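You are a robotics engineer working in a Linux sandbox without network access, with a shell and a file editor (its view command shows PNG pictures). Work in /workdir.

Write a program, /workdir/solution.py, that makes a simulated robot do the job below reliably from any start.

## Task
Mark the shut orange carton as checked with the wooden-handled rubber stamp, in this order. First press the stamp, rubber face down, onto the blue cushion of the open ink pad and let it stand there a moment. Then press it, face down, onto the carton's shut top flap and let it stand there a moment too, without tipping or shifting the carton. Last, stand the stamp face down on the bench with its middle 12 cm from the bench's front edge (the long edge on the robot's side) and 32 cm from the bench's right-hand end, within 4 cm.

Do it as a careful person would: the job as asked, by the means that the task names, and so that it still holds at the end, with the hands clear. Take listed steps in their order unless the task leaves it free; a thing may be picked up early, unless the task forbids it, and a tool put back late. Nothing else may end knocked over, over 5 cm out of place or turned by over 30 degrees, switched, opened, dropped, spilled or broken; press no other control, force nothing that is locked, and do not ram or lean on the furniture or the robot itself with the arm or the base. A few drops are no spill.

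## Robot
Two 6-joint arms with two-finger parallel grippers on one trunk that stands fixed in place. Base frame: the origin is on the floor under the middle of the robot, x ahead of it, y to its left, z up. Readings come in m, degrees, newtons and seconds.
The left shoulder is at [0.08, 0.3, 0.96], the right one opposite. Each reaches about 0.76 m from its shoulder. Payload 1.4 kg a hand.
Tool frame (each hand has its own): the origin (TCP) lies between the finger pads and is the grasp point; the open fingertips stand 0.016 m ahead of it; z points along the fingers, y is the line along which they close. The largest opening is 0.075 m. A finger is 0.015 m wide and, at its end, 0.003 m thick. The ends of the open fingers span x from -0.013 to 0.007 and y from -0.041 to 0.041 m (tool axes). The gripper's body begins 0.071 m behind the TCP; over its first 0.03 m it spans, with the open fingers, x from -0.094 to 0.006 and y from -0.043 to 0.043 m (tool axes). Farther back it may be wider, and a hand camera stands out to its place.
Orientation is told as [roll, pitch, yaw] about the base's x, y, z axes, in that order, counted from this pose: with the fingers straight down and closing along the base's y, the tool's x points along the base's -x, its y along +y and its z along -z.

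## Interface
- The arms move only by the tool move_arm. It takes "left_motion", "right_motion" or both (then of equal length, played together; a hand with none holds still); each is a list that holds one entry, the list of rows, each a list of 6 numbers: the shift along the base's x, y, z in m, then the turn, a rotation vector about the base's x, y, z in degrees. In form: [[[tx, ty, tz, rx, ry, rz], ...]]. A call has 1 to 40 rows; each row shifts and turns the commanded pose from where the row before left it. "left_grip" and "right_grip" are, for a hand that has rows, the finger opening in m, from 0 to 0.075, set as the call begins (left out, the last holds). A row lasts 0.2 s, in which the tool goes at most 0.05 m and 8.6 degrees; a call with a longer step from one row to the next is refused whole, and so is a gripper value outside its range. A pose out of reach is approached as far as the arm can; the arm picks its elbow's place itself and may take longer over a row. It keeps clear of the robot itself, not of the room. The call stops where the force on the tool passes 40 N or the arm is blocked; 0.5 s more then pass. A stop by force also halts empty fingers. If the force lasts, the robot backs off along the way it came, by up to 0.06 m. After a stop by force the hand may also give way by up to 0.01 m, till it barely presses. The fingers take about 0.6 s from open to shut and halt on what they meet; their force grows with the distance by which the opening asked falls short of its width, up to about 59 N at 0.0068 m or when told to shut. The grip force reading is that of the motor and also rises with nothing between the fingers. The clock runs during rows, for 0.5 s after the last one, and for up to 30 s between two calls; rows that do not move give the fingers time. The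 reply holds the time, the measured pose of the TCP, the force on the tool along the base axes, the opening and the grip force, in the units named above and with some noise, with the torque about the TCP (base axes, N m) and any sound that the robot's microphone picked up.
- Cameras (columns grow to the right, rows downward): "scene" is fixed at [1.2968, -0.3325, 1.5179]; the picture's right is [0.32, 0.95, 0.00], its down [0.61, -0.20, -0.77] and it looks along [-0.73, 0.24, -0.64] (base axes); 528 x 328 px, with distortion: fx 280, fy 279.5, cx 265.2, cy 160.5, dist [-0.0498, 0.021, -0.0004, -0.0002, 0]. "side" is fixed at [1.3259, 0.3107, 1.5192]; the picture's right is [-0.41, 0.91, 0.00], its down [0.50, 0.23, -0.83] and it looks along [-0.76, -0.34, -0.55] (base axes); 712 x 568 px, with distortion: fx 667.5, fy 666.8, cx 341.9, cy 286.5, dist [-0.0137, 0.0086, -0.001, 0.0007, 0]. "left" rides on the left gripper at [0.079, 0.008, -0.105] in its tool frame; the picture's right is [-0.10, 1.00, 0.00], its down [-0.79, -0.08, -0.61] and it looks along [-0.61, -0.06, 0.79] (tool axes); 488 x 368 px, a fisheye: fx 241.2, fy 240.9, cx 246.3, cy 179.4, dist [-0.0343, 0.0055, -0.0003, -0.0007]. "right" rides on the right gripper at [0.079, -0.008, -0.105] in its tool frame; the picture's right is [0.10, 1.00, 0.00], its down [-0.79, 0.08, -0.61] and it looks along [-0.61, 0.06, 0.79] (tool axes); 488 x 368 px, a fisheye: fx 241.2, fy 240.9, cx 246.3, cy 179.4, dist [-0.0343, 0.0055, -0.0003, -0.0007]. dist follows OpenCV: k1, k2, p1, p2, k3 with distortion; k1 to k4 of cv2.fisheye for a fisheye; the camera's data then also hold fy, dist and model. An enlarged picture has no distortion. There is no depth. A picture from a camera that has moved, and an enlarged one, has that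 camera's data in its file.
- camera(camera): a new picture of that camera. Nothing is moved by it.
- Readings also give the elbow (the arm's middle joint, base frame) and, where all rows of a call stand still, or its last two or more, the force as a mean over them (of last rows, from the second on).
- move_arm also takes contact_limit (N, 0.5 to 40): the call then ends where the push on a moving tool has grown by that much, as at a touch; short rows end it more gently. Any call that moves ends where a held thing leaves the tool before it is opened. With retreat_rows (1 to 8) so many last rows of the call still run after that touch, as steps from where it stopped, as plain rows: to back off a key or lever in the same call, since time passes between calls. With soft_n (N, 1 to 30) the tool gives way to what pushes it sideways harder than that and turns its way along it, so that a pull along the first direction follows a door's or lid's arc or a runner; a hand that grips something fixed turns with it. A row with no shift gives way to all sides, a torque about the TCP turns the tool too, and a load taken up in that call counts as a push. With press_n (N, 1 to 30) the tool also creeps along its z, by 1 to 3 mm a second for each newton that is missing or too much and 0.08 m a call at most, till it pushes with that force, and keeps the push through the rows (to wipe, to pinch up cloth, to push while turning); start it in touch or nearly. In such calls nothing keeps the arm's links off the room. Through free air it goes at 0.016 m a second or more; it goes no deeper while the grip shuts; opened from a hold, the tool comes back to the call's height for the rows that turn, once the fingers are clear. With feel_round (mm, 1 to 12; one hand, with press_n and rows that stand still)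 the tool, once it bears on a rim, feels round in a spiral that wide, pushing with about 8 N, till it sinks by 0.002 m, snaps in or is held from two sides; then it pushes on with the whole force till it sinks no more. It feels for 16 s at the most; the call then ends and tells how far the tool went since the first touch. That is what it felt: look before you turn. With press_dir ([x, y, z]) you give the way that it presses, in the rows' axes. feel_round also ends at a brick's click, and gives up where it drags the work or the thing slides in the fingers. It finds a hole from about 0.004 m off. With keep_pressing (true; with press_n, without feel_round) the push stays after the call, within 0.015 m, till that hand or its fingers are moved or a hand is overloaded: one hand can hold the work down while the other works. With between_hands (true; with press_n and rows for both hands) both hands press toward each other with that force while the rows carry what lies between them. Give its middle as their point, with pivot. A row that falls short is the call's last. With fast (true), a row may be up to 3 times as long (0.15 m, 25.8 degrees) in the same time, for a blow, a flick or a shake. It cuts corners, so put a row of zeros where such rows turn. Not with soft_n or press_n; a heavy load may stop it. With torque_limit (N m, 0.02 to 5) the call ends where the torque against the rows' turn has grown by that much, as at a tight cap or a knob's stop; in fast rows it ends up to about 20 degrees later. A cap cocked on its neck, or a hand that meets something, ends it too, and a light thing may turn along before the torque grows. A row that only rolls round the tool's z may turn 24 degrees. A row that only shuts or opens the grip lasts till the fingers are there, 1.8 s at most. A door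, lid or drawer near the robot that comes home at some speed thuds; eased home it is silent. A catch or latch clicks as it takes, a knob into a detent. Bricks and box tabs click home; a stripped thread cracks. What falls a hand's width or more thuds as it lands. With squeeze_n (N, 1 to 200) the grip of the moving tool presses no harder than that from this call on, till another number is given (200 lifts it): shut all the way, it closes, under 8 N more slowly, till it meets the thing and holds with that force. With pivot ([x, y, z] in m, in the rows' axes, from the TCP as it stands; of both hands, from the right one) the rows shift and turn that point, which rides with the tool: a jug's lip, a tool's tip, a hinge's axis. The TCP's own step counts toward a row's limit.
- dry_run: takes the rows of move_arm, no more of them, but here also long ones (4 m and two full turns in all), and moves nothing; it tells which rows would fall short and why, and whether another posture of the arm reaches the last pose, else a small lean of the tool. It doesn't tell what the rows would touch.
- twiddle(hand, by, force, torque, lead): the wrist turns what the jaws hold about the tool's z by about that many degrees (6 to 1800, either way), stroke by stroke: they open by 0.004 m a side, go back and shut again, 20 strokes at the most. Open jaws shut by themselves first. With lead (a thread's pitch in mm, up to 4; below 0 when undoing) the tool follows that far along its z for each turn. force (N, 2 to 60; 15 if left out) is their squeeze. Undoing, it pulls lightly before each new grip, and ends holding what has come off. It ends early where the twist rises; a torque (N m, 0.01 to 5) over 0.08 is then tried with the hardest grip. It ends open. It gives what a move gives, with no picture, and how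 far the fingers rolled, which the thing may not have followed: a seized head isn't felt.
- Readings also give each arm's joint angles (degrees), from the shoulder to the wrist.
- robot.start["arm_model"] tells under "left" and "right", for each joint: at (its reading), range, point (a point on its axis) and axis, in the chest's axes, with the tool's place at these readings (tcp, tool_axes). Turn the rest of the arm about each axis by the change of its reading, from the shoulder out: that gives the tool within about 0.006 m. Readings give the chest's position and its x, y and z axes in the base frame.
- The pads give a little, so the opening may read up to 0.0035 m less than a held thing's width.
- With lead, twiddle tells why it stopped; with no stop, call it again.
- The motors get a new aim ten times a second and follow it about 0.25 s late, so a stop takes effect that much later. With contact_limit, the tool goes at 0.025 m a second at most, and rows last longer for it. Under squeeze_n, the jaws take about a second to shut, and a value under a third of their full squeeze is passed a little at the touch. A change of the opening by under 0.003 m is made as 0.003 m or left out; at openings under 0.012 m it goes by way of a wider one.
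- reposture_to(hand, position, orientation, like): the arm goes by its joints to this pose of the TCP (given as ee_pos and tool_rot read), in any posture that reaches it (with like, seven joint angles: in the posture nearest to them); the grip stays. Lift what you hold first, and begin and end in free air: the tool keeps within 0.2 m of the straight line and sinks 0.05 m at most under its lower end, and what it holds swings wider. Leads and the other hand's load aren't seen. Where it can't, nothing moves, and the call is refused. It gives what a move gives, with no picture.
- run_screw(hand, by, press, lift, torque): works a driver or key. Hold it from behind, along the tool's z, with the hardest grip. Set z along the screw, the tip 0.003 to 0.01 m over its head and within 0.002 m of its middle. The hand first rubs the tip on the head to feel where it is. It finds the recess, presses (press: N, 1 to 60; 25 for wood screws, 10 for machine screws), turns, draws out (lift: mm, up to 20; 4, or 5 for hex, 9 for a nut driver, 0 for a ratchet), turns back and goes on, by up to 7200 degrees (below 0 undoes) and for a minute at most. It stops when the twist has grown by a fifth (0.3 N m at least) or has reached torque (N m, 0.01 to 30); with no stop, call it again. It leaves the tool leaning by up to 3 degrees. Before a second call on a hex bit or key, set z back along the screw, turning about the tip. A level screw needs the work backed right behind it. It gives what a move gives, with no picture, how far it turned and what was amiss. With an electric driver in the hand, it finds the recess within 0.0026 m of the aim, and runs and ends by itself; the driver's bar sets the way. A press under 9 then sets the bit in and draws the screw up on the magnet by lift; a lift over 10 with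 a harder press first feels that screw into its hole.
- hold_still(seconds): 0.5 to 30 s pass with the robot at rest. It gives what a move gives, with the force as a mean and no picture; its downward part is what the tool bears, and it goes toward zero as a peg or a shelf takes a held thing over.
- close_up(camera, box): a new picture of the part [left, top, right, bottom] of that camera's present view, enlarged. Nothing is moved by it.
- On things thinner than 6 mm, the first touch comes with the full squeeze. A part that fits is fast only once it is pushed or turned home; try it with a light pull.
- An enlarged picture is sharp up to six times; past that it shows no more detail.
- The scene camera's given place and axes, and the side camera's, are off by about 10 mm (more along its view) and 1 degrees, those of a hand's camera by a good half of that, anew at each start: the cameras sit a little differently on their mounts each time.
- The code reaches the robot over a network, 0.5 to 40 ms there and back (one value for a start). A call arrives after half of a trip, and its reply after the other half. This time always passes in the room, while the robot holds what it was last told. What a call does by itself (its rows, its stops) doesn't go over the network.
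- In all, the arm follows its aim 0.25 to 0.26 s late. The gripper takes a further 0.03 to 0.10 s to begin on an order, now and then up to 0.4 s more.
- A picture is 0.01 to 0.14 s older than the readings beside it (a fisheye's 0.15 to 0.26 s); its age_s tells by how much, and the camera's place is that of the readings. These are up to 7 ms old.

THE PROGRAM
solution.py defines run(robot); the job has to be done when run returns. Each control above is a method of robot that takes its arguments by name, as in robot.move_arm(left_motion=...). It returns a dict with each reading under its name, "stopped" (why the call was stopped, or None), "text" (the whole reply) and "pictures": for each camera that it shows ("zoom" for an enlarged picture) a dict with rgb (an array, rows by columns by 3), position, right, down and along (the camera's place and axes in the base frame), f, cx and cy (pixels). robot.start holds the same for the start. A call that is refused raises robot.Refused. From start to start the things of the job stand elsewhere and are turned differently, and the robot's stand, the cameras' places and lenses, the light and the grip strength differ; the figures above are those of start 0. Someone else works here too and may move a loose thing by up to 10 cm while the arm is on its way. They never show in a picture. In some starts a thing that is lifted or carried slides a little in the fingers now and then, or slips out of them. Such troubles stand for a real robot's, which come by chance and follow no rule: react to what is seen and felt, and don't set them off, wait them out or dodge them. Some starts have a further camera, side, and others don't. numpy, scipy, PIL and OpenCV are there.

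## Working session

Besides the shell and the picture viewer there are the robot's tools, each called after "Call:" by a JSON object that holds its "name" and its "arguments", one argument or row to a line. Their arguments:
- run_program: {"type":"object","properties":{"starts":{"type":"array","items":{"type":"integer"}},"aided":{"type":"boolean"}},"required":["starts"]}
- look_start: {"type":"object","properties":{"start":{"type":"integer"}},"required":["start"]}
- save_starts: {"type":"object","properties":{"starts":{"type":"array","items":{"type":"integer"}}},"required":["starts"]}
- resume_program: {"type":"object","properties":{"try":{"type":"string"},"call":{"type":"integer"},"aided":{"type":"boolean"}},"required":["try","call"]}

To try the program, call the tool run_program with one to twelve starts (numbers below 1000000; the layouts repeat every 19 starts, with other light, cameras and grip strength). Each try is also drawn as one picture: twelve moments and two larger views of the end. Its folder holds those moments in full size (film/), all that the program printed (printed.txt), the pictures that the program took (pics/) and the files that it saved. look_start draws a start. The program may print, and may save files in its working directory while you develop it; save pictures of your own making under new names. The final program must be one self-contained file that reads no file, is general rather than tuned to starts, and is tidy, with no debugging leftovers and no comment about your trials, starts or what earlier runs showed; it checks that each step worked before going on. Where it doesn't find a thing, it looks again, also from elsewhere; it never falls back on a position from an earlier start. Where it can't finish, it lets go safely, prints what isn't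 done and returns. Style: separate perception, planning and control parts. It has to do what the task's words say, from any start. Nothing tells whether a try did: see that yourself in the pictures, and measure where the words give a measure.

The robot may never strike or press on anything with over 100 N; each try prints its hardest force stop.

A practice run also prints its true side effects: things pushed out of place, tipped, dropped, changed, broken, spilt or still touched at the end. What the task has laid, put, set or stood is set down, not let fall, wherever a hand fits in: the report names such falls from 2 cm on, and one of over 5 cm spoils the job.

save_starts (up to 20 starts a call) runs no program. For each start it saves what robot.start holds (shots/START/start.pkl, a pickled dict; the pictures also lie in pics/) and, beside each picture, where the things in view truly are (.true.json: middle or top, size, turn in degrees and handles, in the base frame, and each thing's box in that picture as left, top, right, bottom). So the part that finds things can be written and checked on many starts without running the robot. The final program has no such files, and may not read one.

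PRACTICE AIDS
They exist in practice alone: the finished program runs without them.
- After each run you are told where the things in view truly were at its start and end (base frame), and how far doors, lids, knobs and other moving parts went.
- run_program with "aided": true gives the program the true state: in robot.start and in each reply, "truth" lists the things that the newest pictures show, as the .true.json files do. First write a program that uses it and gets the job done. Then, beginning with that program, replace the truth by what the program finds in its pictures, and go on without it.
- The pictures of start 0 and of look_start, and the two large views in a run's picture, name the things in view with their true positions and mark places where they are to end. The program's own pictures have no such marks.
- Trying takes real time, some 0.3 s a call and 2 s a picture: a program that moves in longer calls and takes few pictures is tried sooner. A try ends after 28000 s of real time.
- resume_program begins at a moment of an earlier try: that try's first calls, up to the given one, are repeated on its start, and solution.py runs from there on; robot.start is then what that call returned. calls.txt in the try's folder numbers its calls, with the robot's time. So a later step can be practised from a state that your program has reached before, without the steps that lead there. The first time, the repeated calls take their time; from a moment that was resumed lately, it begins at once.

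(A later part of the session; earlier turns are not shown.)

View /workdir/v/a.png

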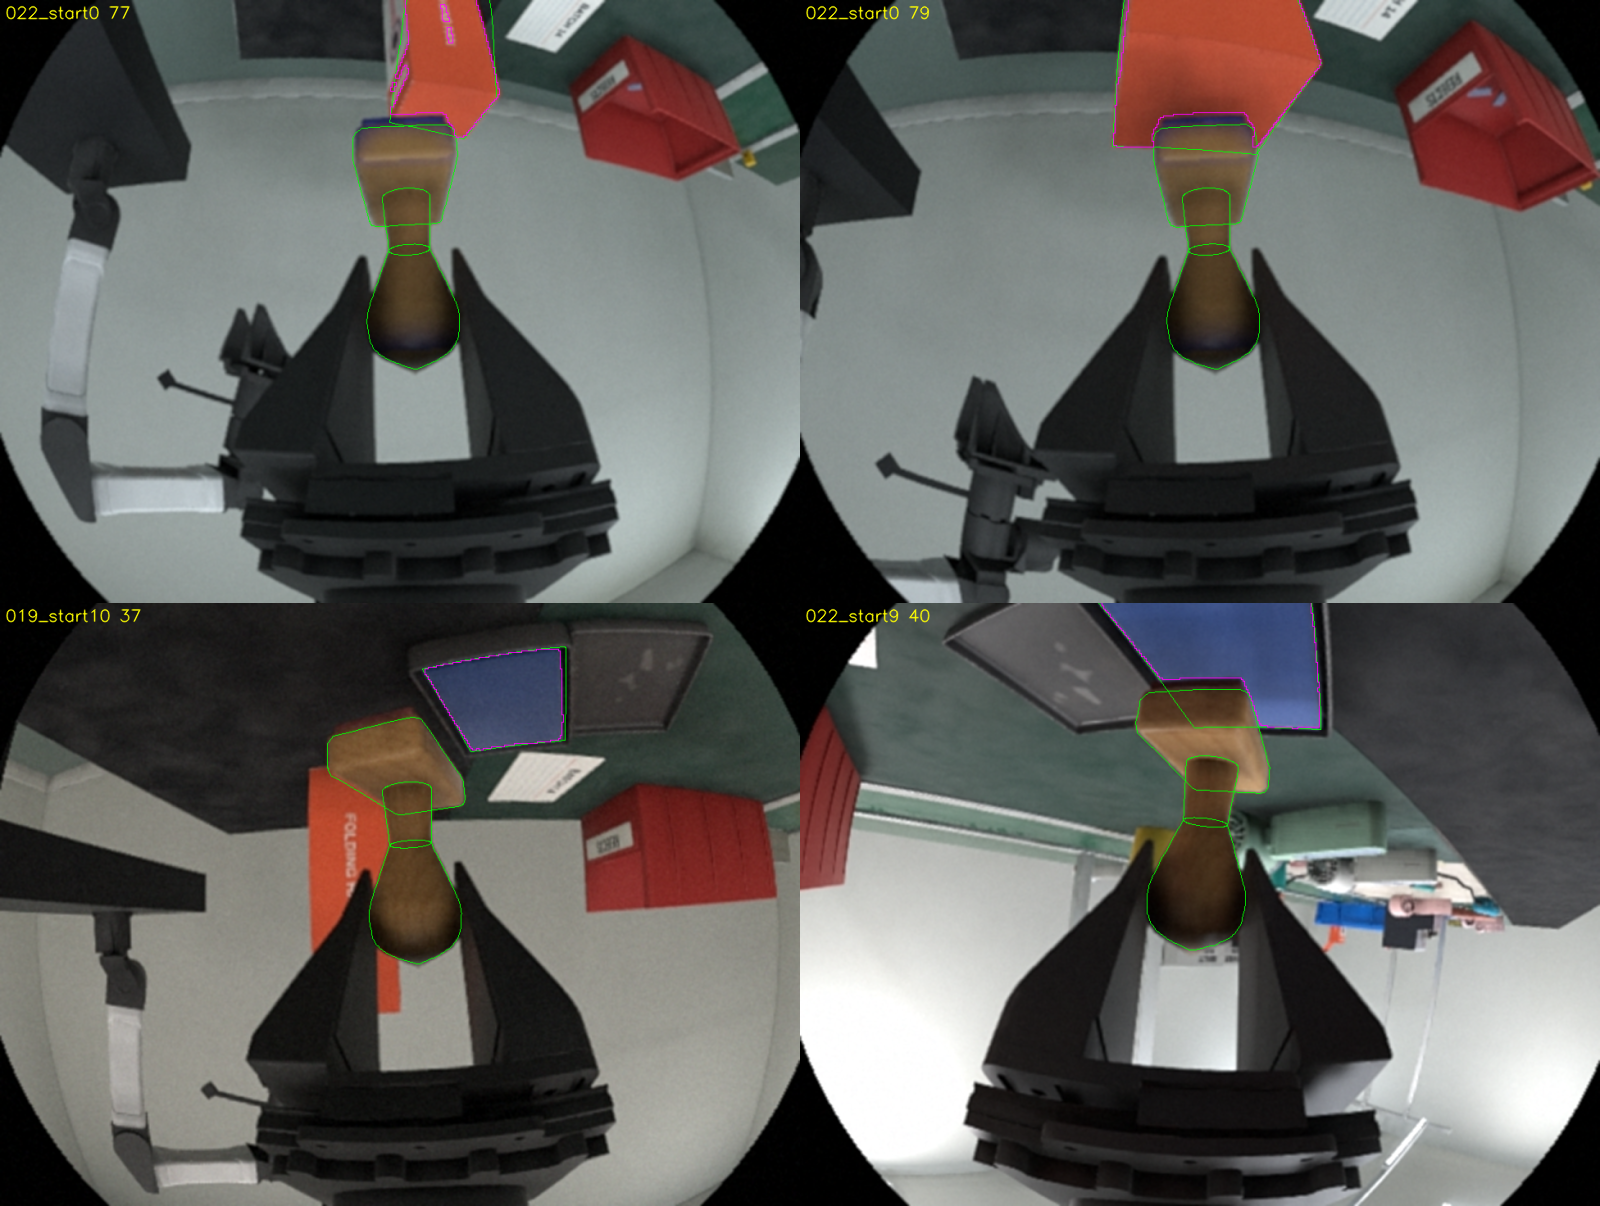

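```bash
cd /workdir; ls; wc -l src/*.py; grep -n "MOST_ASKEW\|askew" src/*.py
```

```text
__pycache__
build.sh
calls.py
dbg.py
dev.py
devrun.py
ed.py
err.py
fing.py
fitshape.py
good_v1.py
good_v2.py
grid.py
hooks.py
idk.py
lag.py
layouts.json
lib0.py
main.py
main_old.py
mkset.py
mont.py
old_main.py
ov.py
p0.py
pics
prof.py
reach.py
replay.py
runs
shots
showlog.py
solution.py
src
start0
stats.py
summ.py
t16.py
t5.py
t9.py
t9b.py
t9c.py
t9d.py
tab.py
tc.py
tcar.py
tcush.py
tfalse.py
tmarks.py
tmoved.py
tnear.py
toff.py
tpad.py
tplan.py
tplan2.py
tplan3.py
tre.py
troute.py
tset.py
tsnap.py
tsurvey.py
ttrack.py
tview.py
v
va.py
vb.py
  156 src/a_geometry.py
  545 src/b_perception.py
  387 src/c_planning.py
  514 src/d_control.py
 1602 total
src/b_perception.py:9:MOST_ASKEW = 7 * DEG                                 # a fit from close by that leans more has caught something else
src/b_perception.py:254:            if score > best_score and pose.lean < MOST_ASKEW:
src/b_perception.py:369:    def askew(self):
src/b_perception.py:406:    return [found] if found.score > 0.5 and abs(found.middle[2] - middle[2]) < 0.07 and found.askew < 25 * DEG else []
src/d_control.py:310:            raise Setback(f"the {shape.name} is askew")
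src/d_control.py:318:                 and sighting.askew < MOST_ASKEW and 0.015 < np.linalg.norm(sighting.middle - was) < 0.16]
```

```bash
cd /workdir; cat src/a_geometry.py src/b_perception.py | head -c 29000
```

```text
"""Ink a rubber stamp, stamp the carton's top flap, and stand the stamp at its place on the bench.

Perception  finds the things by colour and fits their shapes to the outlines in the pictures.
Planning    picks hand, grasp and way from the arms' reach and the room that is free.
Control     moves the soft arms, feels for touch, presses, and runs the job step by step.

Lengths are in metres, angles in radians unless a name or a remark says otherwise.
"""
import contextlib
import itertools
from dataclasses import dataclass, replace

import cv2
import numpy as np
from scipy import ndimage
from scipy.spatial.transform import Rotation

# ======================================================================================
# Geometry, and the shapes of the things
# ======================================================================================

DEG = np.pi / 180
UP = np.array([0.0, 0.0, 1.0])
FINGERS_DOWN = np.diag([-1.0, 1.0, -1.0])
HANDS = ("left", "right")


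def unit(v):
    return v / np.linalg.norm(v, axis=-1, keepdims=True)


def turn(vector):
    """Rotation matrix of a rotation vector."""
    return cv2.Rodrigues(np.asarray(vector, float))[0]


def turn_vector(matrix):
    return Rotation.from_matrix(matrix).as_rotvec()


def spin(axis, angles):
    """Rotation matrices about the axis 'x', 'y' or 'z'."""
    angles = np.asarray(angles, float)
    i, j = {"x": (1, 2), "y": (2, 0), "z": (0, 1)}[axis]
    rot = np.tile(np.eye(3), angles.shape + (1, 1))
    rot[..., i, i] = rot[..., j, j] = np.cos(angles)
    rot[..., j, i] = np.sin(angles)
    rot[..., i, j] = -np.sin(angles)
    return rot


def hand_axes(heading, tilt, roll=0.0):
    """Tool axes for fingers that lean from straight down towards a heading."""
    return spin("z", heading) @ spin("y", -tilt) @ FINGERS_DOWN @ spin("z", roll)


@dataclass
class Pose:
    """A place and its axes (the columns of rot); both may hold stacks of them."""
    pos: np.ndarray
    rot: np.ndarray

    def __matmul__(self, other):
        return Pose(self.pos + (self.rot @ other.pos[..., None])[..., 0], self.rot @ other.rot)

    def __getitem__(self, index):
        return Pose(self.pos[index], self.rot[index])

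    def inverse(self):
        back = np.swapaxes(self.rot, -1, -2)
        return Pose(-(back @ self.pos[..., None])[..., 0], back)

    def place(self, points):
        points = np.asarray(points, float)
        if points.ndim == 1:
            return self.pos + self.rot @ points
        return self.pos[..., None, :] + points @ np.swapaxes(self.rot, -1, -2)

    def local(self, points):
        return (points - self.pos) @ self.rot

    def shifted(self, shift):
        pos = self.pos + shift
        return Pose(pos, np.broadcast_to(self.rot, pos.shape + (3,)))

    def turned(self, vector, pivot):
        rot = turn(vector)
        return Pose(pivot + rot @ (self.pos - pivot), rot @ self.rot)

    def near(self, other, shift, angle):
        change = self.inverse() @ other
        return np.linalg.norm(change.pos) < shift and np.linalg.norm(turn_vector(change.rot)) < angle

    @property
    def yaw(self):
        return np.arctan2(self.rot[1, 0], self.rot[0, 0])

    @property
    def lean(self):
        return np.arccos(min(1.0, self.rot[2, 2]))


def level_pose(pos, yaw=0.0):
    return Pose(np.asarray(pos, float), spin("z", yaw))


def box(half_x, half_y, low, high):
    return np.array(list(itertools.product((-half_x, half_x), (-half_y, half_y), (low, high))))


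def rounded_box(half_x, half_y, low, high, radius):
    normals = unit(np.array([[1, 0, 0], [0, 1, 0], [0, 0, 1], [1, 1, 0], [1, 0, 1], [0, 1, 1]], float))
    return np.vstack([box(half_x - x, half_y - y, low + z, high - z) for x, y, z in radius * (1 - normals)])


def lathe(profile):
    angles = np.linspace(0, 2 * np.pi, 24, endpoint=False)
    return np.vstack([np.c_[r * np.cos(angles), r * np.sin(angles), np.full(24, z)] for z, r in profile])


@dataclass(eq=False)
class Shape:
    """How a thing looks. Its origin is the middle of the face that stamps or is stamped."""
    name: str
    parts: list          # corner points of its convex parts
    middle: np.ndarray   # of what shows in its colour
    hues: tuple          # degrees
    saturation: float    # the least
    fill: float          # the least share of its outline that shows in its colour
    rests: list          # its poses at rest, over a point of the bench


KNOB = np.array([0.0, 0.0, 0.0625])
STAMP = Shape(
    "stamp",
    [rounded_box(0.031, 0.016, 0.004, 0.018, 0.003),
     lathe([(0.017, 0.0088), (0.037, 0.0072)]),
     lathe([(0.037, 0.0072), (0.044, 0.0093), (0.049, 0.012), (0.056, 0.0147), (0.059, 0.0156), (0.062, 0.0159),
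            (0.068, 0.0152), (0.071, 0.0139), (0.0735, 0.0115), (0.076, 0.0072), (0.0785, 0.0005)])],
    np.array([0, 0, 0.033]), (20, 40), 0.28, 0.5,
    [level_pose(0 * UP), level_pose(0.19 * UP), Pose(0.016 * UP, spin("x", 90 * DEG)),
     Pose(0.035 * UP, spin("y", 108 * DEG))])
CUSHION = Shape("ink pad", [box(0.0507, 0.0317, -0.0005, 0.0)], np.zeros(3), (208, 238), 0.17, 0.55,
                [level_pose(0.014 * UP)])
CARTON = Shape("carton", [box(0.0335, 0.0335, -0.19, 0.0)], np.array([0, 0, -0.05]), (5.5, 18), 0.4, 0.2,
               [level_pose(0.19 * UP)])
SHAPES = (STAMP, CUSHION, CARTON)
STAMP_SOLID = STAMP.parts + [box(0.0285, 0.0135, 0.0, 0.004)]      # with its rubber
STAMP_WOOD = np.vstack([np.linspace(0.35 * KNOB, KNOB, 40), np.linspace([-0.025, 0, 0.018], [0.025, 0, 0.018], 25)])
PAD_CASE = box(0.056, 0.109, -0.014, 0.003)          # with its open lid on either side

FROM_FRONT, FROM_END = 0.12, 0.32                    # where the stamp is to stand at the end
USUAL_BENCH_HEIGHT = 0.76                            # where the search for the bench's top begins
WORK_AREA = np.array([[0.1, -0.6], [1.0, 0.6]])      # x, y: all that the arms might reach


# ======================================================================================
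# Perception
# ======================================================================================

FINGERTIPS = np.array([[0.006, -0.0388, 0.0138], [0.006, 0.0388, 0.0138]])   # open, in tool axes
FISHEYE_RIM = 1.03                                   # angle from the optical axis
FIT_SCALES = (40, 20, 10, 5, 3, 2, 1.5, 1.2, 1.2, 1.2)   # pixels, coarse to fine
FAIR_FIT, GOOD_FIT = 0.53, 0.62                      # shares of the stamp's outline that lie on edges
MOST_ASKEW = 7 * DEG                                 # a fit from close by that leans more has caught something else


def gripper_parts(opening):
    """The convex parts of the gripper that its own camera sees, in tool axes."""
    sections = ((0.016, (-0.01, 0.005), 0.003), (-0.03, (-0.025, 0.007), 0.012), (-0.071, (-0.05, 0.007), 0.028))
    finger = np.array([[x, opening / 2 + y, z] for z, xs, thickness in sections for x in xs for y in (0, thickness)])
    return [finger, finger * [1, -1, 1], box(0.05, 0.05, -0.12, -0.066) - [0.044, 0, 0]]


def camera_pose(data):
    axes = np.array([data["right"], data["down"], data["along"]], float).T
    return Pose(np.array(data["position"], float), Rotation.from_matrix(axes).as_matrix())


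def without_specks(mask):
    return cv2.morphologyEx(mask, cv2.MORPH_OPEN, np.ones((3, 3), np.uint8))


class Picture:
    """One picture with its lens and its camera's pose; a hand camera's also has the tool's pose."""

    def __init__(self, data, pose=None, hand=None, tool=None):
        self.rgb = np.asarray(data["rgb"])
        self.size = np.array(self.rgb.shape[1::-1])
        self.focal = np.array([data["f"], data.get("fy", data["f"])])
        self.centre = np.array([data["cx"], data["cy"]])
        self.fisheye = data.get("model") == "fisheye"
        self.dist = np.array(data.get("dist", np.zeros(5)), float)
        self.pose = pose or camera_pose(data)
        self.hand, self.tool = hand, tool
        self.hidden = np.zeros(self.rgb.shape[:2], np.uint8)
        self.colour = self.white_balanced()
        self.hsv = cv2.cvtColor(self.colour, cv2.COLOR_RGB2HSV)
        self.tones = np.sqrt(self.colour)
        self.masks = {}

    def white_balanced(self):
        colour = cv2.GaussianBlur(self.rgb.astype(np.float32) / 255, (0, 0), 0.6)
        _, saturation, value = cv2.split(cv2.cvtColor(colour, cv2.COLOR_RGB2HSV))
        grey = colour[(saturation < 0.2) & (value > 0.1) & (value < 0.9)]
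        cast = np.median(grey[:, 0] / grey[:, 2]) if len(grey) > 500 else 1.0
        return colour * np.array([cast ** -0.5, 1, cast ** 0.5], np.float32)

    def bend(self, squared):
        """Radial distortion, by the square of the angle (fisheye) or of the radius."""
        terms = self.dist[::-1] if self.fisheye else self.dist[[4, 1, 0]]
        return np.polyval(np.r_[terms, 1], squared)

    def pixels(self, local):
        """Where points given in the camera's axes show, and whether they do."""
        across = np.maximum(np.linalg.norm(local[..., :2], axis=-1), 1e-9)
        angle = np.arctan2(across, local[..., 2])
        radius = np.minimum(angle, 1.5) if self.fisheye else np.tan(np.minimum(angle, 1.2))
        uv = local[..., :2] * (radius * self.bend(radius ** 2) / across)[..., None] * self.focal + self.centre
        inside = ((uv >= 1) & (uv <= self.size - 2)).all(-1)
        return uv, inside & (angle < (FISHEYE_RIM if self.fisheye else 1.2))

    def project(self, points):
        return self.pixels(self.pose.local(points))

    def rays(self, uv):
        """Directions, in the camera's axes, through these pixels."""
        flat = (np.asarray(uv, float) - self.centre) / self.focal
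        bent = np.maximum(np.linalg.norm(flat, axis=-1, keepdims=True), 1e-9)
        radius = bent
        for _ in range(8):
            radius = bent / self.bend(radius ** 2)
        angle = radius if self.fisheye else np.arctan(radius)
        return np.concatenate([flat / bent * np.sin(angle), np.cos(angle)], -1)

    def sample(self, layer, local):
        """A layer's values at points given in the camera's axes, and whether they are in plain view."""
        uv, seen = self.pixels(local)
        column, row = np.moveaxis(np.clip(np.rint(uv), 0, self.size - 1).astype(int), -1, 0)
        return layer[row, column], seen & (self.hidden[row, column] == 0)

    def silhouette(self, parts, pose, grow=0):
        drawn = np.zeros_like(self.hidden)
        for part in parts:
            local = self.pose.local(pose.place(part))
            local[:, 2] = np.maximum(local[:, 2], 0.01)
            ring = local[cv2.convexHull((local[:, :2] / local[:, 2:]).astype(np.float32), returnPoints=False)[:, 0]]
            ring = np.linspace(ring, np.roll(ring, -1, 0), 6, axis=1).reshape(-1, 3)
            cv2.fillPoly(drawn, [np.rint(self.pixels(ring)[0]).astype(np.int32)], 1)
        return cv2.dilate(drawn, np.ones((2 * grow + 1,) * 2, np.uint8))

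    def hide(self, parts, pose):
        self.hidden |= self.silhouette(parts, pose, grow=3)

    def hide_spheres(self, centres, radii):
        local = self.pose.local(centres)
        sizes = 1.25 * self.focal[0] * radii / np.linalg.norm(local, axis=1)
        for (u, v), size, depth in zip(self.pixels(local)[0], sizes, local[:, 2]):
            if depth > 0.03:
                cv2.circle(self.hidden, (int(u), int(v)), int(size), 1, -1)

    def mask(self, shape):
        """Pixels in the shape's colour, ending where that colour has faded by half."""
        if shape not in self.masks:
            hue, saturation, _ = cv2.split(self.hsv)
            strength = np.abs(self.colour[..., 0] - self.colour[..., 2])
            glare = self.rgb[..., 0] > 245                 # there, orange and wood look yellower and paler
            rough = ((hue > shape.hues[0]) & (hue < shape.hues[1] + 14 * glare)
                     & (saturation > shape.saturation - 0.08 * glare) & (strength > 0.03)).astype(np.uint8)
            near = np.ones((5, 5), np.uint8)
            strong = strength > 0.5 * cv2.dilate(strength * rough, near)
            trimmed = cv2.erode(rough, near) | (rough & strong)
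            self.masks[shape] = without_specks(self.with_stains(trimmed) if shape is STAMP else trimmed)
        return self.masks[shape]

    def with_stains(self, wood):
        """Wood together with the inked wood next to it, which runs from pink to violet as the carton's label does."""
        hue, saturation, _ = cv2.split(self.hsv)
        pink = ((hue > 300) | (hue < 25)) & (saturation < 0.42)
        violet = (hue > 229) & (hue <= 300) & (saturation < 0.7)
        carton = cv2.erode(cv2.dilate(self.mask(CARTON), np.ones((35, 35), np.uint8)), np.ones((29, 29), np.uint8))
        stained = (pink | violet) & (saturation > 0.13) & (carton == 0)
        return ndimage.binary_dilation(without_specks(wood), np.ones((3, 3)), 12, stained | (wood > 0)).astype(np.uint8)

    def patches_at(self, shape, pose, grow):
        """The patches in the shape's colour that lie mostly where the shape would show."""
        count, labels = cv2.connectedComponents(self.mask(shape))
        inside = np.bincount(labels[self.silhouette(shape.parts, pose, grow) > 0], minlength=count)
        chosen = inside > np.maximum(0.3 * np.bincount(labels.ravel()), 8)
        chosen[0] = False
        patch, saturation = chosen[labels], self.hsv[..., 1]
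        if shape is CUSHION and patch.any():               # paler blue things may line up with it
            patch &= without_specks(np.uint8(saturation > 0.58 * np.percentile(saturation[patch], 80))) > 0
        return patch

    def bare_bench(self):
        """Pixels that show the dark mat or the dull green top."""
        hue, saturation, value = cv2.split(cv2.GaussianBlur(self.hsv, (0, 0), 0.8))
        green = (hue > 110) & (hue < 190) & (saturation > 0.12)
        ground = self.sample(value, self.pose.local(bench_grid(0.02, USUAL_BENCH_HEIGHT)))
        usual = np.percentile(ground[0][ground[1]], 35) if ground[1].any() else 0.25
        return (green & (value < 2.1 * usual) & (saturation < 0.6)) | ((saturation < 0.3) & (value < 1.7 * usual))


def bench_grid(step, height):
    x, y = (np.arange(low, high, step) for low, high in WORK_AREA.T)
    return np.stack(np.broadcast_arrays(x[:, None], y[None, :], height), -1)


def outside_hull(corners, points):
    """Signed distances of points in a plane from the convex hull of the corners."""
    ring = corners[cv2.convexHull(corners.astype(np.float32), returnPoints=False)[:, 0]]
    sides = np.roll(ring, -1, 0) - ring
    normals = sides[:, ::-1] * [1, -1] / (np.linalg.norm(sides, axis=1)[:, None] + 1e-12)
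    return (points @ normals.T - (normals * ring).sum(1)).max(1)


class Outline:
    """The edge of a coloured patch, to which a shape can be fitted.

    From close by, the carton's patch ends below at its label, so the edges that face down are left out.
    """

    def __init__(self, picture, shape, patch, close):
        self.picture, self.shape, self.patch = picture, shape, patch
        framed = np.pad(patch, 1)
        uv = np.vstack([np.argwhere(framed[:, 1:] != framed[:, :-1]) - [1, 0.5],
                        np.argwhere(framed[1:] != framed[:-1]) - [0.5, 1]])[:, ::-1]
        rays = picture.rays(uv)
        ahead = unit(rays.mean(0))
        right = unit(np.cross([0, 1, 0], ahead))
        self.axes = np.array([right, np.cross(ahead, right), ahead])
        points = self.flatten(rays)
        usable = picture.sample(patch, rays)[1]
        if close and shape is CARTON:
            inward = np.stack([picture.sample(ndimage.gaussian_filter(patch.astype(np.float32), 3, order), rays)[0]
                               for order in ((0, 1), (1, 0))], -1)
            upward = picture.pixels(rays + 0.01 * UP @ picture.pose.rot)[0] - uv
            usable &= (unit(inward + 1e-9) * unit(upward)).sum(1) < 0.3
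            usable &= outside_hull(points, points) > -4.5
        elif len(shape.parts) == 1:
            usable &= outside_hull(points, points) > -2.5
        self.points = points[usable][::1 + usable.sum() // 150]

    def flatten(self, local):
        local = local @ self.axes.T
        return self.picture.focal[0] * local[:, :2] / np.maximum(local[:, 2:], 1e-3)

    def misfit(self, pose, camera=None):
        """How far, in pixels, each edge point lies outside the shape at this pose."""
        seen = (camera or self.picture.pose).inverse() @ pose
        return np.min([outside_hull(self.flatten(seen.place(part)), self.points) for part in self.shape.parts], 0)

    def score(self, pose):
        """0 to 1: how well the shape at this pose explains the patch."""
        drawn = (self.picture.silhouette(self.shape.parts, pose) > 0) & (self.picture.hidden == 0)
        if drawn.sum() < 30 or self.patch[drawn].mean() < self.shape.fill:
            return 0.0
        misfit = self.misfit(pose)
        slack = 0.8 + 0.012 * np.sqrt(drawn.sum())
        return max(0.0, np.mean(np.abs(misfit) < slack) - 2 * np.mean(misfit > 2.5 * slack))


def outline_of(picture, shape, patch, close=False):
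    outline = Outline(picture, shape, patch, close) if patch.sum() >= 30 else None
    return outline if outline and len(outline.points) >= 20 else None


def robust_fit(misfit, spread, scales=FIT_SCALES):
    """Parameters, of prior mean 0, that bring the misfit down. Points inside a shape count less."""
    spread = np.asarray(spread, float)
    x = np.zeros(len(spread))
    for scale in scales:
        now = misfit(x)
        slopes = np.array([misfit(x + step) - now for step in 1e-4 * np.eye(len(x))]).T / 1e-4
        weights = 0.5 / max(1, scale / 3) / (1 + (now / np.where(now > 0, 2 * scale, scale)) ** 2)
        normal = slopes.T @ (weights[:, None] * slopes) + np.diag(spread ** -2)
        x -= np.linalg.solve(normal, slopes.T @ (weights * now) + x / spread ** 2)
    return x


def fit_pose(outline, guess, shift, lean, yaw, scales=FIT_SCALES):
    """The pose near a guess that fits an outline; shift, lean and yaw are the guess's uncertainties."""
    middle = guess.place(outline.shape.middle)

    def varied(x):
        return guess.turned(x[:3], middle).shifted(x[3:])

    spread = np.r_[lean, lean, yaw, np.broadcast_to(shift, 3)]
    return varied(robust_fit(lambda x: outline.misfit(varied(x)), spread, scales))


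def outline_near(picture, shape, guess, shift):
    """The outline of the patches in the shape's colour that lie within about a shift of a guess, or None."""
    distance = np.linalg.norm(guess.place(shape.middle) - picture.pose.pos)
    grow = int(np.clip(picture.focal[0] * shift / distance, 3, 30))
    return outline_of(picture, shape, picture.patches_at(shape, guess, grow), close=True)


def track(picture, shape, guess, shift, lean, yaw):
    """The pose of a level shape near where it is expected, or None if the picture doesn't bear that out."""
    best, best_score = None, 0.55
    rough = outline_near(picture, shape, guess, shift)
    for scales in (FIT_SCALES[3:], FIT_SCALES) if rough else ():
        pose = fit_pose(rough, guess, shift, lean, yaw, scales)
        outline = outline_near(picture, shape, pose, 0)
        if outline:
            pose = fit_pose(outline, pose, shift, lean / 2, yaw, FIT_SCALES[5:])
            score = outline.score(pose)
            if score > best_score and pose.lean < MOST_ASKEW:
                best, best_score = pose, score
    return best


def has_moved(before, now, shape, pose):
    """Whether two pictures of a fixed camera differ where the first one shows a thing."""
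    watched = (before.silhouette(shape.parts, pose, grow=12) > 0) & (before.hidden == 0) & (now.hidden == 0)
    was, still = before.mask(shape)[watched], now.mask(shape)[watched]
    return np.count_nonzero(was != still) > 0.3 * np.count_nonzero(was) + 150


def stamp_contour(picture, pose):
    """Points of the stamp, in its own axes, along its outline in plain view, with the outline's normals."""
    seen = picture.pose.inverse() @ pose
    flat = [local[:, :2] / np.maximum(local[:, 2:], 0.01) for local in map(seen.place, STAMP_SOLID)]
    points, normals = [], []
    for i, part in enumerate(STAMP_SOLID):
        order = cv2.convexHull(flat[i].astype(np.float32), returnPoints=False)[:, 0]
        order = np.r_[order, order[0]]
        along = picture.focal[0] * np.r_[0, np.cumsum(np.linalg.norm(np.diff(flat[i][order], axis=0), axis=1))]
        ring = np.array([np.interp(np.arange(0, along[-1] + 4, 2.5) % along[-1], along, c) for c in part[order].T]).T
        local = seen.place(ring)
        uv, _ = picture.pixels(local)
        shows = picture.sample(picture.hidden, local)[1]
        for j in set(range(len(STAMP.parts))) - {i}:
            shows &= picture.focal[0] * outside_hull(flat[j], local[:, :2] / np.maximum(local[:, 2:], 0.01)) > 1
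        points.append(ring[1:-1][shows[1:-1]])
        normals.append(unit((uv[2:] - uv[:-2])[:, ::-1] * [1, -1] + 1e-9)[shows[1:-1]])
    return np.vstack(points), np.vstack(normals)


def nearest_edges(picture, uv, normals, reach):
    """How far along each normal the likeliest edge of the picture lies, and how clear it is (0 to 1)."""
    offsets = np.arange(-2.5 * reach - 1.5, 2.5 * reach + 1.6, 0.5)
    across = (uv[:, None] + offsets[:, None] * normals[:, None]).astype(np.float32)
    tones = cv2.remap(picture.tones, across[..., 0], across[..., 1], cv2.INTER_LINEAR, borderMode=cv2.BORDER_REPLICATE)
    contrast = np.linalg.norm(tones[:, 4:] - tones[:, :-4], axis=-1)
    before, here, after = contrast[:, :-2], contrast[:, 1:-1], contrast[:, 2:]
    places = offsets[3:-3] + 0.25 * (after - before) / np.maximum(2 * here - before - after, 1e-6)
    clear = np.where((here >= before) & (here > after), here ** 2 / (here ** 2 + 0.06 ** 2), 0)
    best = np.arange(len(uv)), (clear * np.exp(-0.5 * (offsets[3:-3] / reach) ** 2)).argmax(1)
    return np.where(clear[best] > 0, places[best], 0), clear[best]


def snap_stamp(picture, varied, spread, x, handle_weight):
    """From x on, the parameters of varied that lay the stamp's outline on the picture's edges, and how well."""
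    for reach in (6, 4, 3, 2, 1.5, 1.5):
        points, normals = stamp_contour(picture, varied(x))
        if len(points) < 25:
            return x, 0.0
        uv = picture.project(varied(x).place(points))[0]
        offsets, clear = nearest_edges(picture, uv, normals, reach)
        slopes = np.array([((picture.project(varied(x + step).place(points))[0] - uv) * normals).sum(1)
                           for step in 1e-4 * np.eye(6)]).T / 1e-4
        weights = clear / (1 + (2 * offsets / reach) ** 2) / reach ** 2
        normal = slopes.T @ (weights[:, None] * slopes) + np.diag(spread ** -2)
        x = x + np.linalg.solve(normal, slopes.T @ (weights * offsets) - x / spread ** 2)
    wood, in_view = picture.sample(picture.mask(STAMP), picture.pose.local(varied(x).place(STAMP_WOOD)))
    score = np.average(clear * np.exp(-0.5 * offsets ** 2), weights=np.where(points[:, 2] > 0.019, handle_weight, 1))
    return x, score * (in_view.any() and wood[in_view].mean() > 0.5)


def track_stamp(picture, guess, turns, shifts, axes=np.eye(3), handle_weight=1):
    """The stamp's pose, and how well it fits, near a guess that is uncertain by so much in these axes.

    This goes by the picture's edges: seen from close by, label and ink break up the wood's colour.
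    """
    knob = guess.place(KNOB)
    spread = np.r_[turns, shifts]

    def varied(x):
        return guess.turned(axes @ x[:3], knob).shifted(axes @ x[3:])

    def best_of(starts):
        return max((snap_stamp(picture, varied, spread, x, handle_weight) for x in starts), key=lambda fit: fit[1])

    outline = outline_near(picture, STAMP, guess, max(shifts))
    by_colour = [robust_fit(lambda x: outline.misfit(varied(x)), spread)] if outline else []
    best, score = best_of([np.zeros(6)] + by_colour)
    scatter = np.random.default_rng(0)
    for _ in range(4):
        if score < GOOD_FIT:
            best, score = best_of([best, *scatter.normal(0, 0.8 * spread, (12, 6))])
    best, score = best_of([best, *(best + 0.004 * np.vstack([np.eye(6)[3:], -np.eye(6)[3:]]))])
    return varied(best), score


def find_resting_stamp(picture, guess, shift):
    """The pose of the stamp at rest, or None. Its handle counts most, as other things may hide its block."""
    pose, score = track_stamp(picture, guess, np.array([2, 2, 7]) * DEG, [shift] * 3, handle_weight=3)
    return pose if score > FAIR_FIT else None


def find_held_stamp(picture, guess):
    """The held stamp's pose or None. If it has slid, then most likely round the line between the finger pads."""
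    pose, score = track_stamp(picture, guess, np.array([3, 3, 3]) * DEG, [0.004, 0.002, 0.004], picture.tool.rot)
    if score < GOOD_FIT:
        slid = track_stamp(picture, guess, np.array([7, 22, 7]) * DEG, [0.006, 0.002, 0.006], picture.tool.rot)
        pose, score = slid if slid[1] > score + 0.03 else (pose, score)
    return pose if score > FAIR_FIT else None


@dataclass
class Sighting:
    outline: Outline
    pose: Pose
    rest: Pose
    score: float

    @property
    def middle(self):
        return self.pose.place(self.outline.shape.middle)

    @property
    def askew(self):
        return np.arccos(min(1.0, self.pose.rot[2] @ self.rest.rot[2]))


def detect(picture, shape, height):
    """All that looks like the shape at rest on a bench of this height, anywhere in the picture."""
    joined = cv2.morphologyEx(picture.mask(shape), cv2.MORPH_CLOSE, np.ones((5, 5), np.uint8))
    count, labels, stats, centres = cv2.connectedComponentsWithStats(joined)
    sightings = []
    for label in 1 + np.argsort(-stats[1:count, cv2.CC_STAT_AREA])[:8]:
        ray = picture.pose.rot @ picture.rays(centres[label])
        outline = outline_of(picture, shape, (labels == label) & (picture.mask(shape) > 0))
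        if outline is None or ray[2] > -0.15:
            continue
        for rest in shape.rests:
            middle = picture.pose.pos + ray * (height + rest.place(shape.middle)[2] - picture.pose.pos[2]) / ray[2]
            extent = np.linalg.norm(np.ptp(outline.points, axis=0)) * np.linalg.norm(middle - picture.pose.pos)
            extent /= picture.focal[0] * np.linalg.norm(np.ptp(np.vstack(shape.parts), axis=0))
            if 0.25 < extent < 1.5 and ((middle[:2] > WORK_AREA[0]) & (middle[:2] < WORK_AREA[1])).all():
                sightings += sight(outline, rest, middle)
    return sightings


def sight(outline, rest, middle):
    """The best fit of an outline's shape, resting so and turned any way, near this point."""
    shape, tried = outline.shape, []
    spread = ((0.08, 0.08, 0.015), 2.5 * DEG, 1.0)
    for yaw in np.arange(0, 180 if rest.lean < 0.1 else 360, 45) * DEG:
        rot = spin("z", yaw) @ rest.rot
        pose = fit_pose(outline, Pose(middle - rot @ shape.middle, rot), *spread, FIT_SCALES[2:7])
        tried.append((np.minimum(np.abs(outline.misfit(pose)), 4).mean(), pose))
    pose = min(tried, key=lambda entry: entry[0])[1]
    whole = outline_of(outline.picture, shape, outline.picture.patches_at(shape, pose, 4))
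    if whole is None:
        return []
    pose = fit_pose(whole, pose, *spread, FIT_SCALES[4:])
    found = Sighting(whole, pose, rest, whole.score(pose))
    return [found] if found.score > 0.5 and abs(found.middle[2] - middle[2]) < 0.07 and found.askew < 25 * DEG else []


def agreeing(sightings):
    """The largest set of sightings, one a picture, that put the thing in one place; the best first."""
    def weight(sighting):
        return sighting.score ** 3 * min(1.0, np.sqrt(sighting.outline.patch.sum() / 400))

    def same(one, other):
        return one.rest is other.rest and np.linalg.norm(one.middle - other.middle) < 0.08

    groups = []
    for seed in sightings:
        members = sorted((other for other in sightings if same(seed, other)), key=weight)
        groups.append(sorted({id(s.outline.picture): s for s in members}.values(), key=weight, reverse=True))
    return max(groups, key=lambda group: sum(map(weight, group)), default=[])


def at_rest(group, height):
    """The pose of a thing exactly at rest where these sightings, the best first, put it."""
    best, middle = group[0], group[0].outline.shape.middle
    left_over = best.pose.rot @ best.rest.rot.T
    rot = spin("z", np.arctan2(left_over[1, 0], left_over[0, 0])) @ best.rest.rot
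    place = np.r_[np.median([s.middle[:2] for s in group], 0), height + best.rest.place(middle)[2]]
    return Pose(place - rot @ middle, rot)


def adjust(pictures, groups, height, skew_spread):
    """Fit the things, the bench's height and the cameras' errors to all sightings at once.

    The pictures' poses are corrected in place. Returns the things' poses, the bench's height and,
    for each hand, the turn (in tool axes) by which it truly stands off the pose that was assumed.
    A stamp that is found where the pad is, is raised onto it.
    """
    starts = {shape: at_rest(group, height) for s
```

```bash
cd /workdir; sed -n '425,545p' src/b_perception.py
```

```text
    """The pose of a thing exactly at rest where these sightings, the best first, put it."""
    best, middle = group[0], group[0].outline.shape.middle
    left_over = best.pose.rot @ best.rest.rot.T
    rot = spin("z", np.arctan2(left_over[1, 0], left_over[0, 0])) @ best.rest.rot
    place = np.r_[np.median([s.middle[:2] for s in group], 0), height + best.rest.place(middle)[2]]
    return Pose(place - rot @ middle, rot)


def adjust(pictures, groups, height, skew_spread):
    """Fit the things, the bench's height and the cameras' errors to all sightings at once.

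    The pictures' poses are corrected in place. Returns the things' poses, the bench's height and,
    for each hand, the turn (in tool axes) by which it truly stands off the pose that was assumed.
    A stamp that is found where the pad is, is raised onto it.
    """
    starts = {shape: at_rest(group, height) for shape, group in groups.items()}
    spread = [0.03] + [skew_spread] * 6 + [0.1, 0.1, 0.5] * len(groups)
    for picture in pictures:
        spread += [0.5 * DEG] * 3 + [0.004] * 3 if picture.hand else [1.0 * DEG] * 3 + [0.01] * 3

    def unpack(x):
        skews = dict(zip(HANDS, x[1:7].reshape(2, 3)))
        things = {shape: pose.turned(yaw * UP, pose.place(shape.middle)).shifted([dx, dy, x[0]])
                  for (shape, pose), (dx, dy, yaw) in zip(starts.items(), x[7:7 + 3 * len(starts)].reshape(-1, 3))}
        cameras = {}
        for picture, error in zip(pictures, x[7 + 3 * len(starts):].reshape(-1, 6)):
            skew = picture.tool.rot @ skews[picture.hand] if picture.hand else 0
            pivot = (picture.tool or picture.pose).pos
            cameras[picture] = picture.pose.turned(error[:3] + skew, pivot).shifted(error[3:])
        return things, skews, cameras

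    def misfit(x):
        things, _, cameras = unpack(x)
        return np.concatenate([s.outline.misfit(things[shape], cameras[s.outline.picture])
                               for shape, group in groups.items() for s in group])

    x = robust_fit(misfit, spread)
    things, skews, cameras = unpack(x)
    for picture, pose in cameras.items():
        picture.pose = pose
    if STAMP in things and CUSHION in things and things[STAMP].pos[2] < height + 0.1:
        over = things[CUSHION].local(things[STAMP].place(np.outer([0, 1], KNOB)))
        if (np.abs(over[:, :2]) < [0.056, 0.04]).all(1).any():
            things[STAMP] = things[STAMP].shifted(CUSHION.rests[0].pos)
    return things, height + x[0], skews


def find_corner(pictures, height, inside):
    """The bench's front right corner (x runs back, y runs left), or None; inside is a point on the bench."""
    step = 0.003
    grid = bench_grid(step, height)
    edges = np.zeros((2,) + grid.shape[:2])
    for picture in pictures:
        local = picture.pose.local(grid)
        light, seen = picture.sample(np.log(picture.colour[..., 1] + 0.02), local)
        bare = picture.sample(picture.bare_bench(), local)[0] & seen
        for axis in (0, 1):
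            rise = np.roll(light, 1, axis) - np.roll(light, -1, axis)
            valid = np.roll(bare, -3, axis) & np.roll(bare, -8, axis) & np.roll(seen, 2, axis)
            edges[axis] += np.clip(rise, -0.4, 0.4) * valid
    edges = ndimage.gaussian_filter(edges, (0, 1, 1))
    outward = np.arange(-0.45, -0.02, step)
    along = (np.arange(-0.05, 0.4, 0.01), np.arange(-0.1, 0.15, 0.005))
    best, best_strength = None, 0.0
    for yaw in np.arange(-20, 20.1, 0.5) * DEG:
        frame = level_pose([inside[0], inside[1], height], yaw)
        found, strengths = [], []
        for axis in (0, 1):
            lines = outward[:, None, None] * frame.rot[:2, axis] + along[axis][:, None] * frame.rot[:2, 1 - axis]
            cells = np.moveaxis((frame.pos[:2] + lines - WORK_AREA[0]) / step, -1, 0)
            profile = ndimage.map_coordinates(edges[axis], cells, order=1).mean(1)
            found.append(outward[profile.argmax()])
            strengths.append(profile.max())
        if min(strengths) > 0.15 and sum(strengths) > best_strength:
            best, best_strength = Pose(frame.place(found + [0]), frame.rot), sum(strengths)
    return best


class Clutter:
    """Room above the bench that no picture shows to be empty, as a field of distances."""
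    STEP = 0.01
    TALLEST = 0.14

    def __init__(self, pictures, height):
        self.origin = np.r_[WORK_AREA[0], height]
        levels = np.arange(0, 2 * self.TALLEST, self.STEP)
        voxels = bench_grid(self.STEP, height)[:, :, None] + levels[:, None] * UP
        taken = np.broadcast_to(levels <= self.TALLEST, voxels.shape[:3]).copy()
        for picture in pictures:
            low = picture.bare_bench() | (picture.mask(CUSHION) > 0) | (picture.mask(STAMP) > 0)
            low = cv2.morphologyEx(low.astype(np.uint8), cv2.MORPH_CLOSE, np.ones((3, 3), np.uint8))
            clear, seen = picture.sample(cv2.erode(low, np.ones((3, 3), np.uint8)), picture.pose.local(voxels))
            taken &= ~(seen & (clear > 0))
        standing = np.logical_and.accumulate(taken[:, :, 1:], axis=2)
        standing = ndimage.binary_opening(np.dstack([standing[:, :, :1], standing]), np.ones((2, 1, 1)))
        self.field = ndimage.distance_transform_edt(~standing) * self.STEP

    def distance(self, points):
        cells = np.moveaxis((points - self.origin) / self.STEP, -1, 0)
        return ndimage.map_coordinates(self.field, cells, order=1, mode="nearest")


def find_mount(picture, given):
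    """A hand camera's true pose on its tool, from the open fingertips against something bright, or None."""
    grey = cv2.GaussianBlur(picture.rgb.astype(np.float32).mean(2), (0, 0), 1)
    dark = (grey < (np.median(grey) + np.percentile(grey, 3)) / 2).astype(np.uint8)
    count, labels, stats, centres = cv2.connectedComponentsWithStats(dark)
    fingers = [i for i in range(1, count) if stats[i, cv2.CC_STAT_AREA] > 0.01 * dark.size
               and 0 < stats[i, cv2.CC_STAT_TOP] and (labels[-1] == i).any()]
    if len(fingers) != 2:
        return None
    tips = []
    for label in sorted(fingers, key=lambda i: centres[i, 0]):
        rows, columns = np.nonzero(labels == label)
        tips.append([columns[rows <= rows.min() + 4].mean(), rows.min()])
    across = [np.eye(3) - np.outer(ray, ray) for ray in picture.rays(tips) @ given.rot.T]
    place = np.linalg.solve(sum(across), sum(a @ tip for a, tip in zip(across, FINGERTIPS)))
    miss = max(np.linalg.norm(a @ (tip - place)) for a, tip in zip(across, FINGERTIPS))
    return Pose(place, given.rot) if miss < 0.0015 and np.linalg.norm(place - given.pos) < 0.035 else None
```

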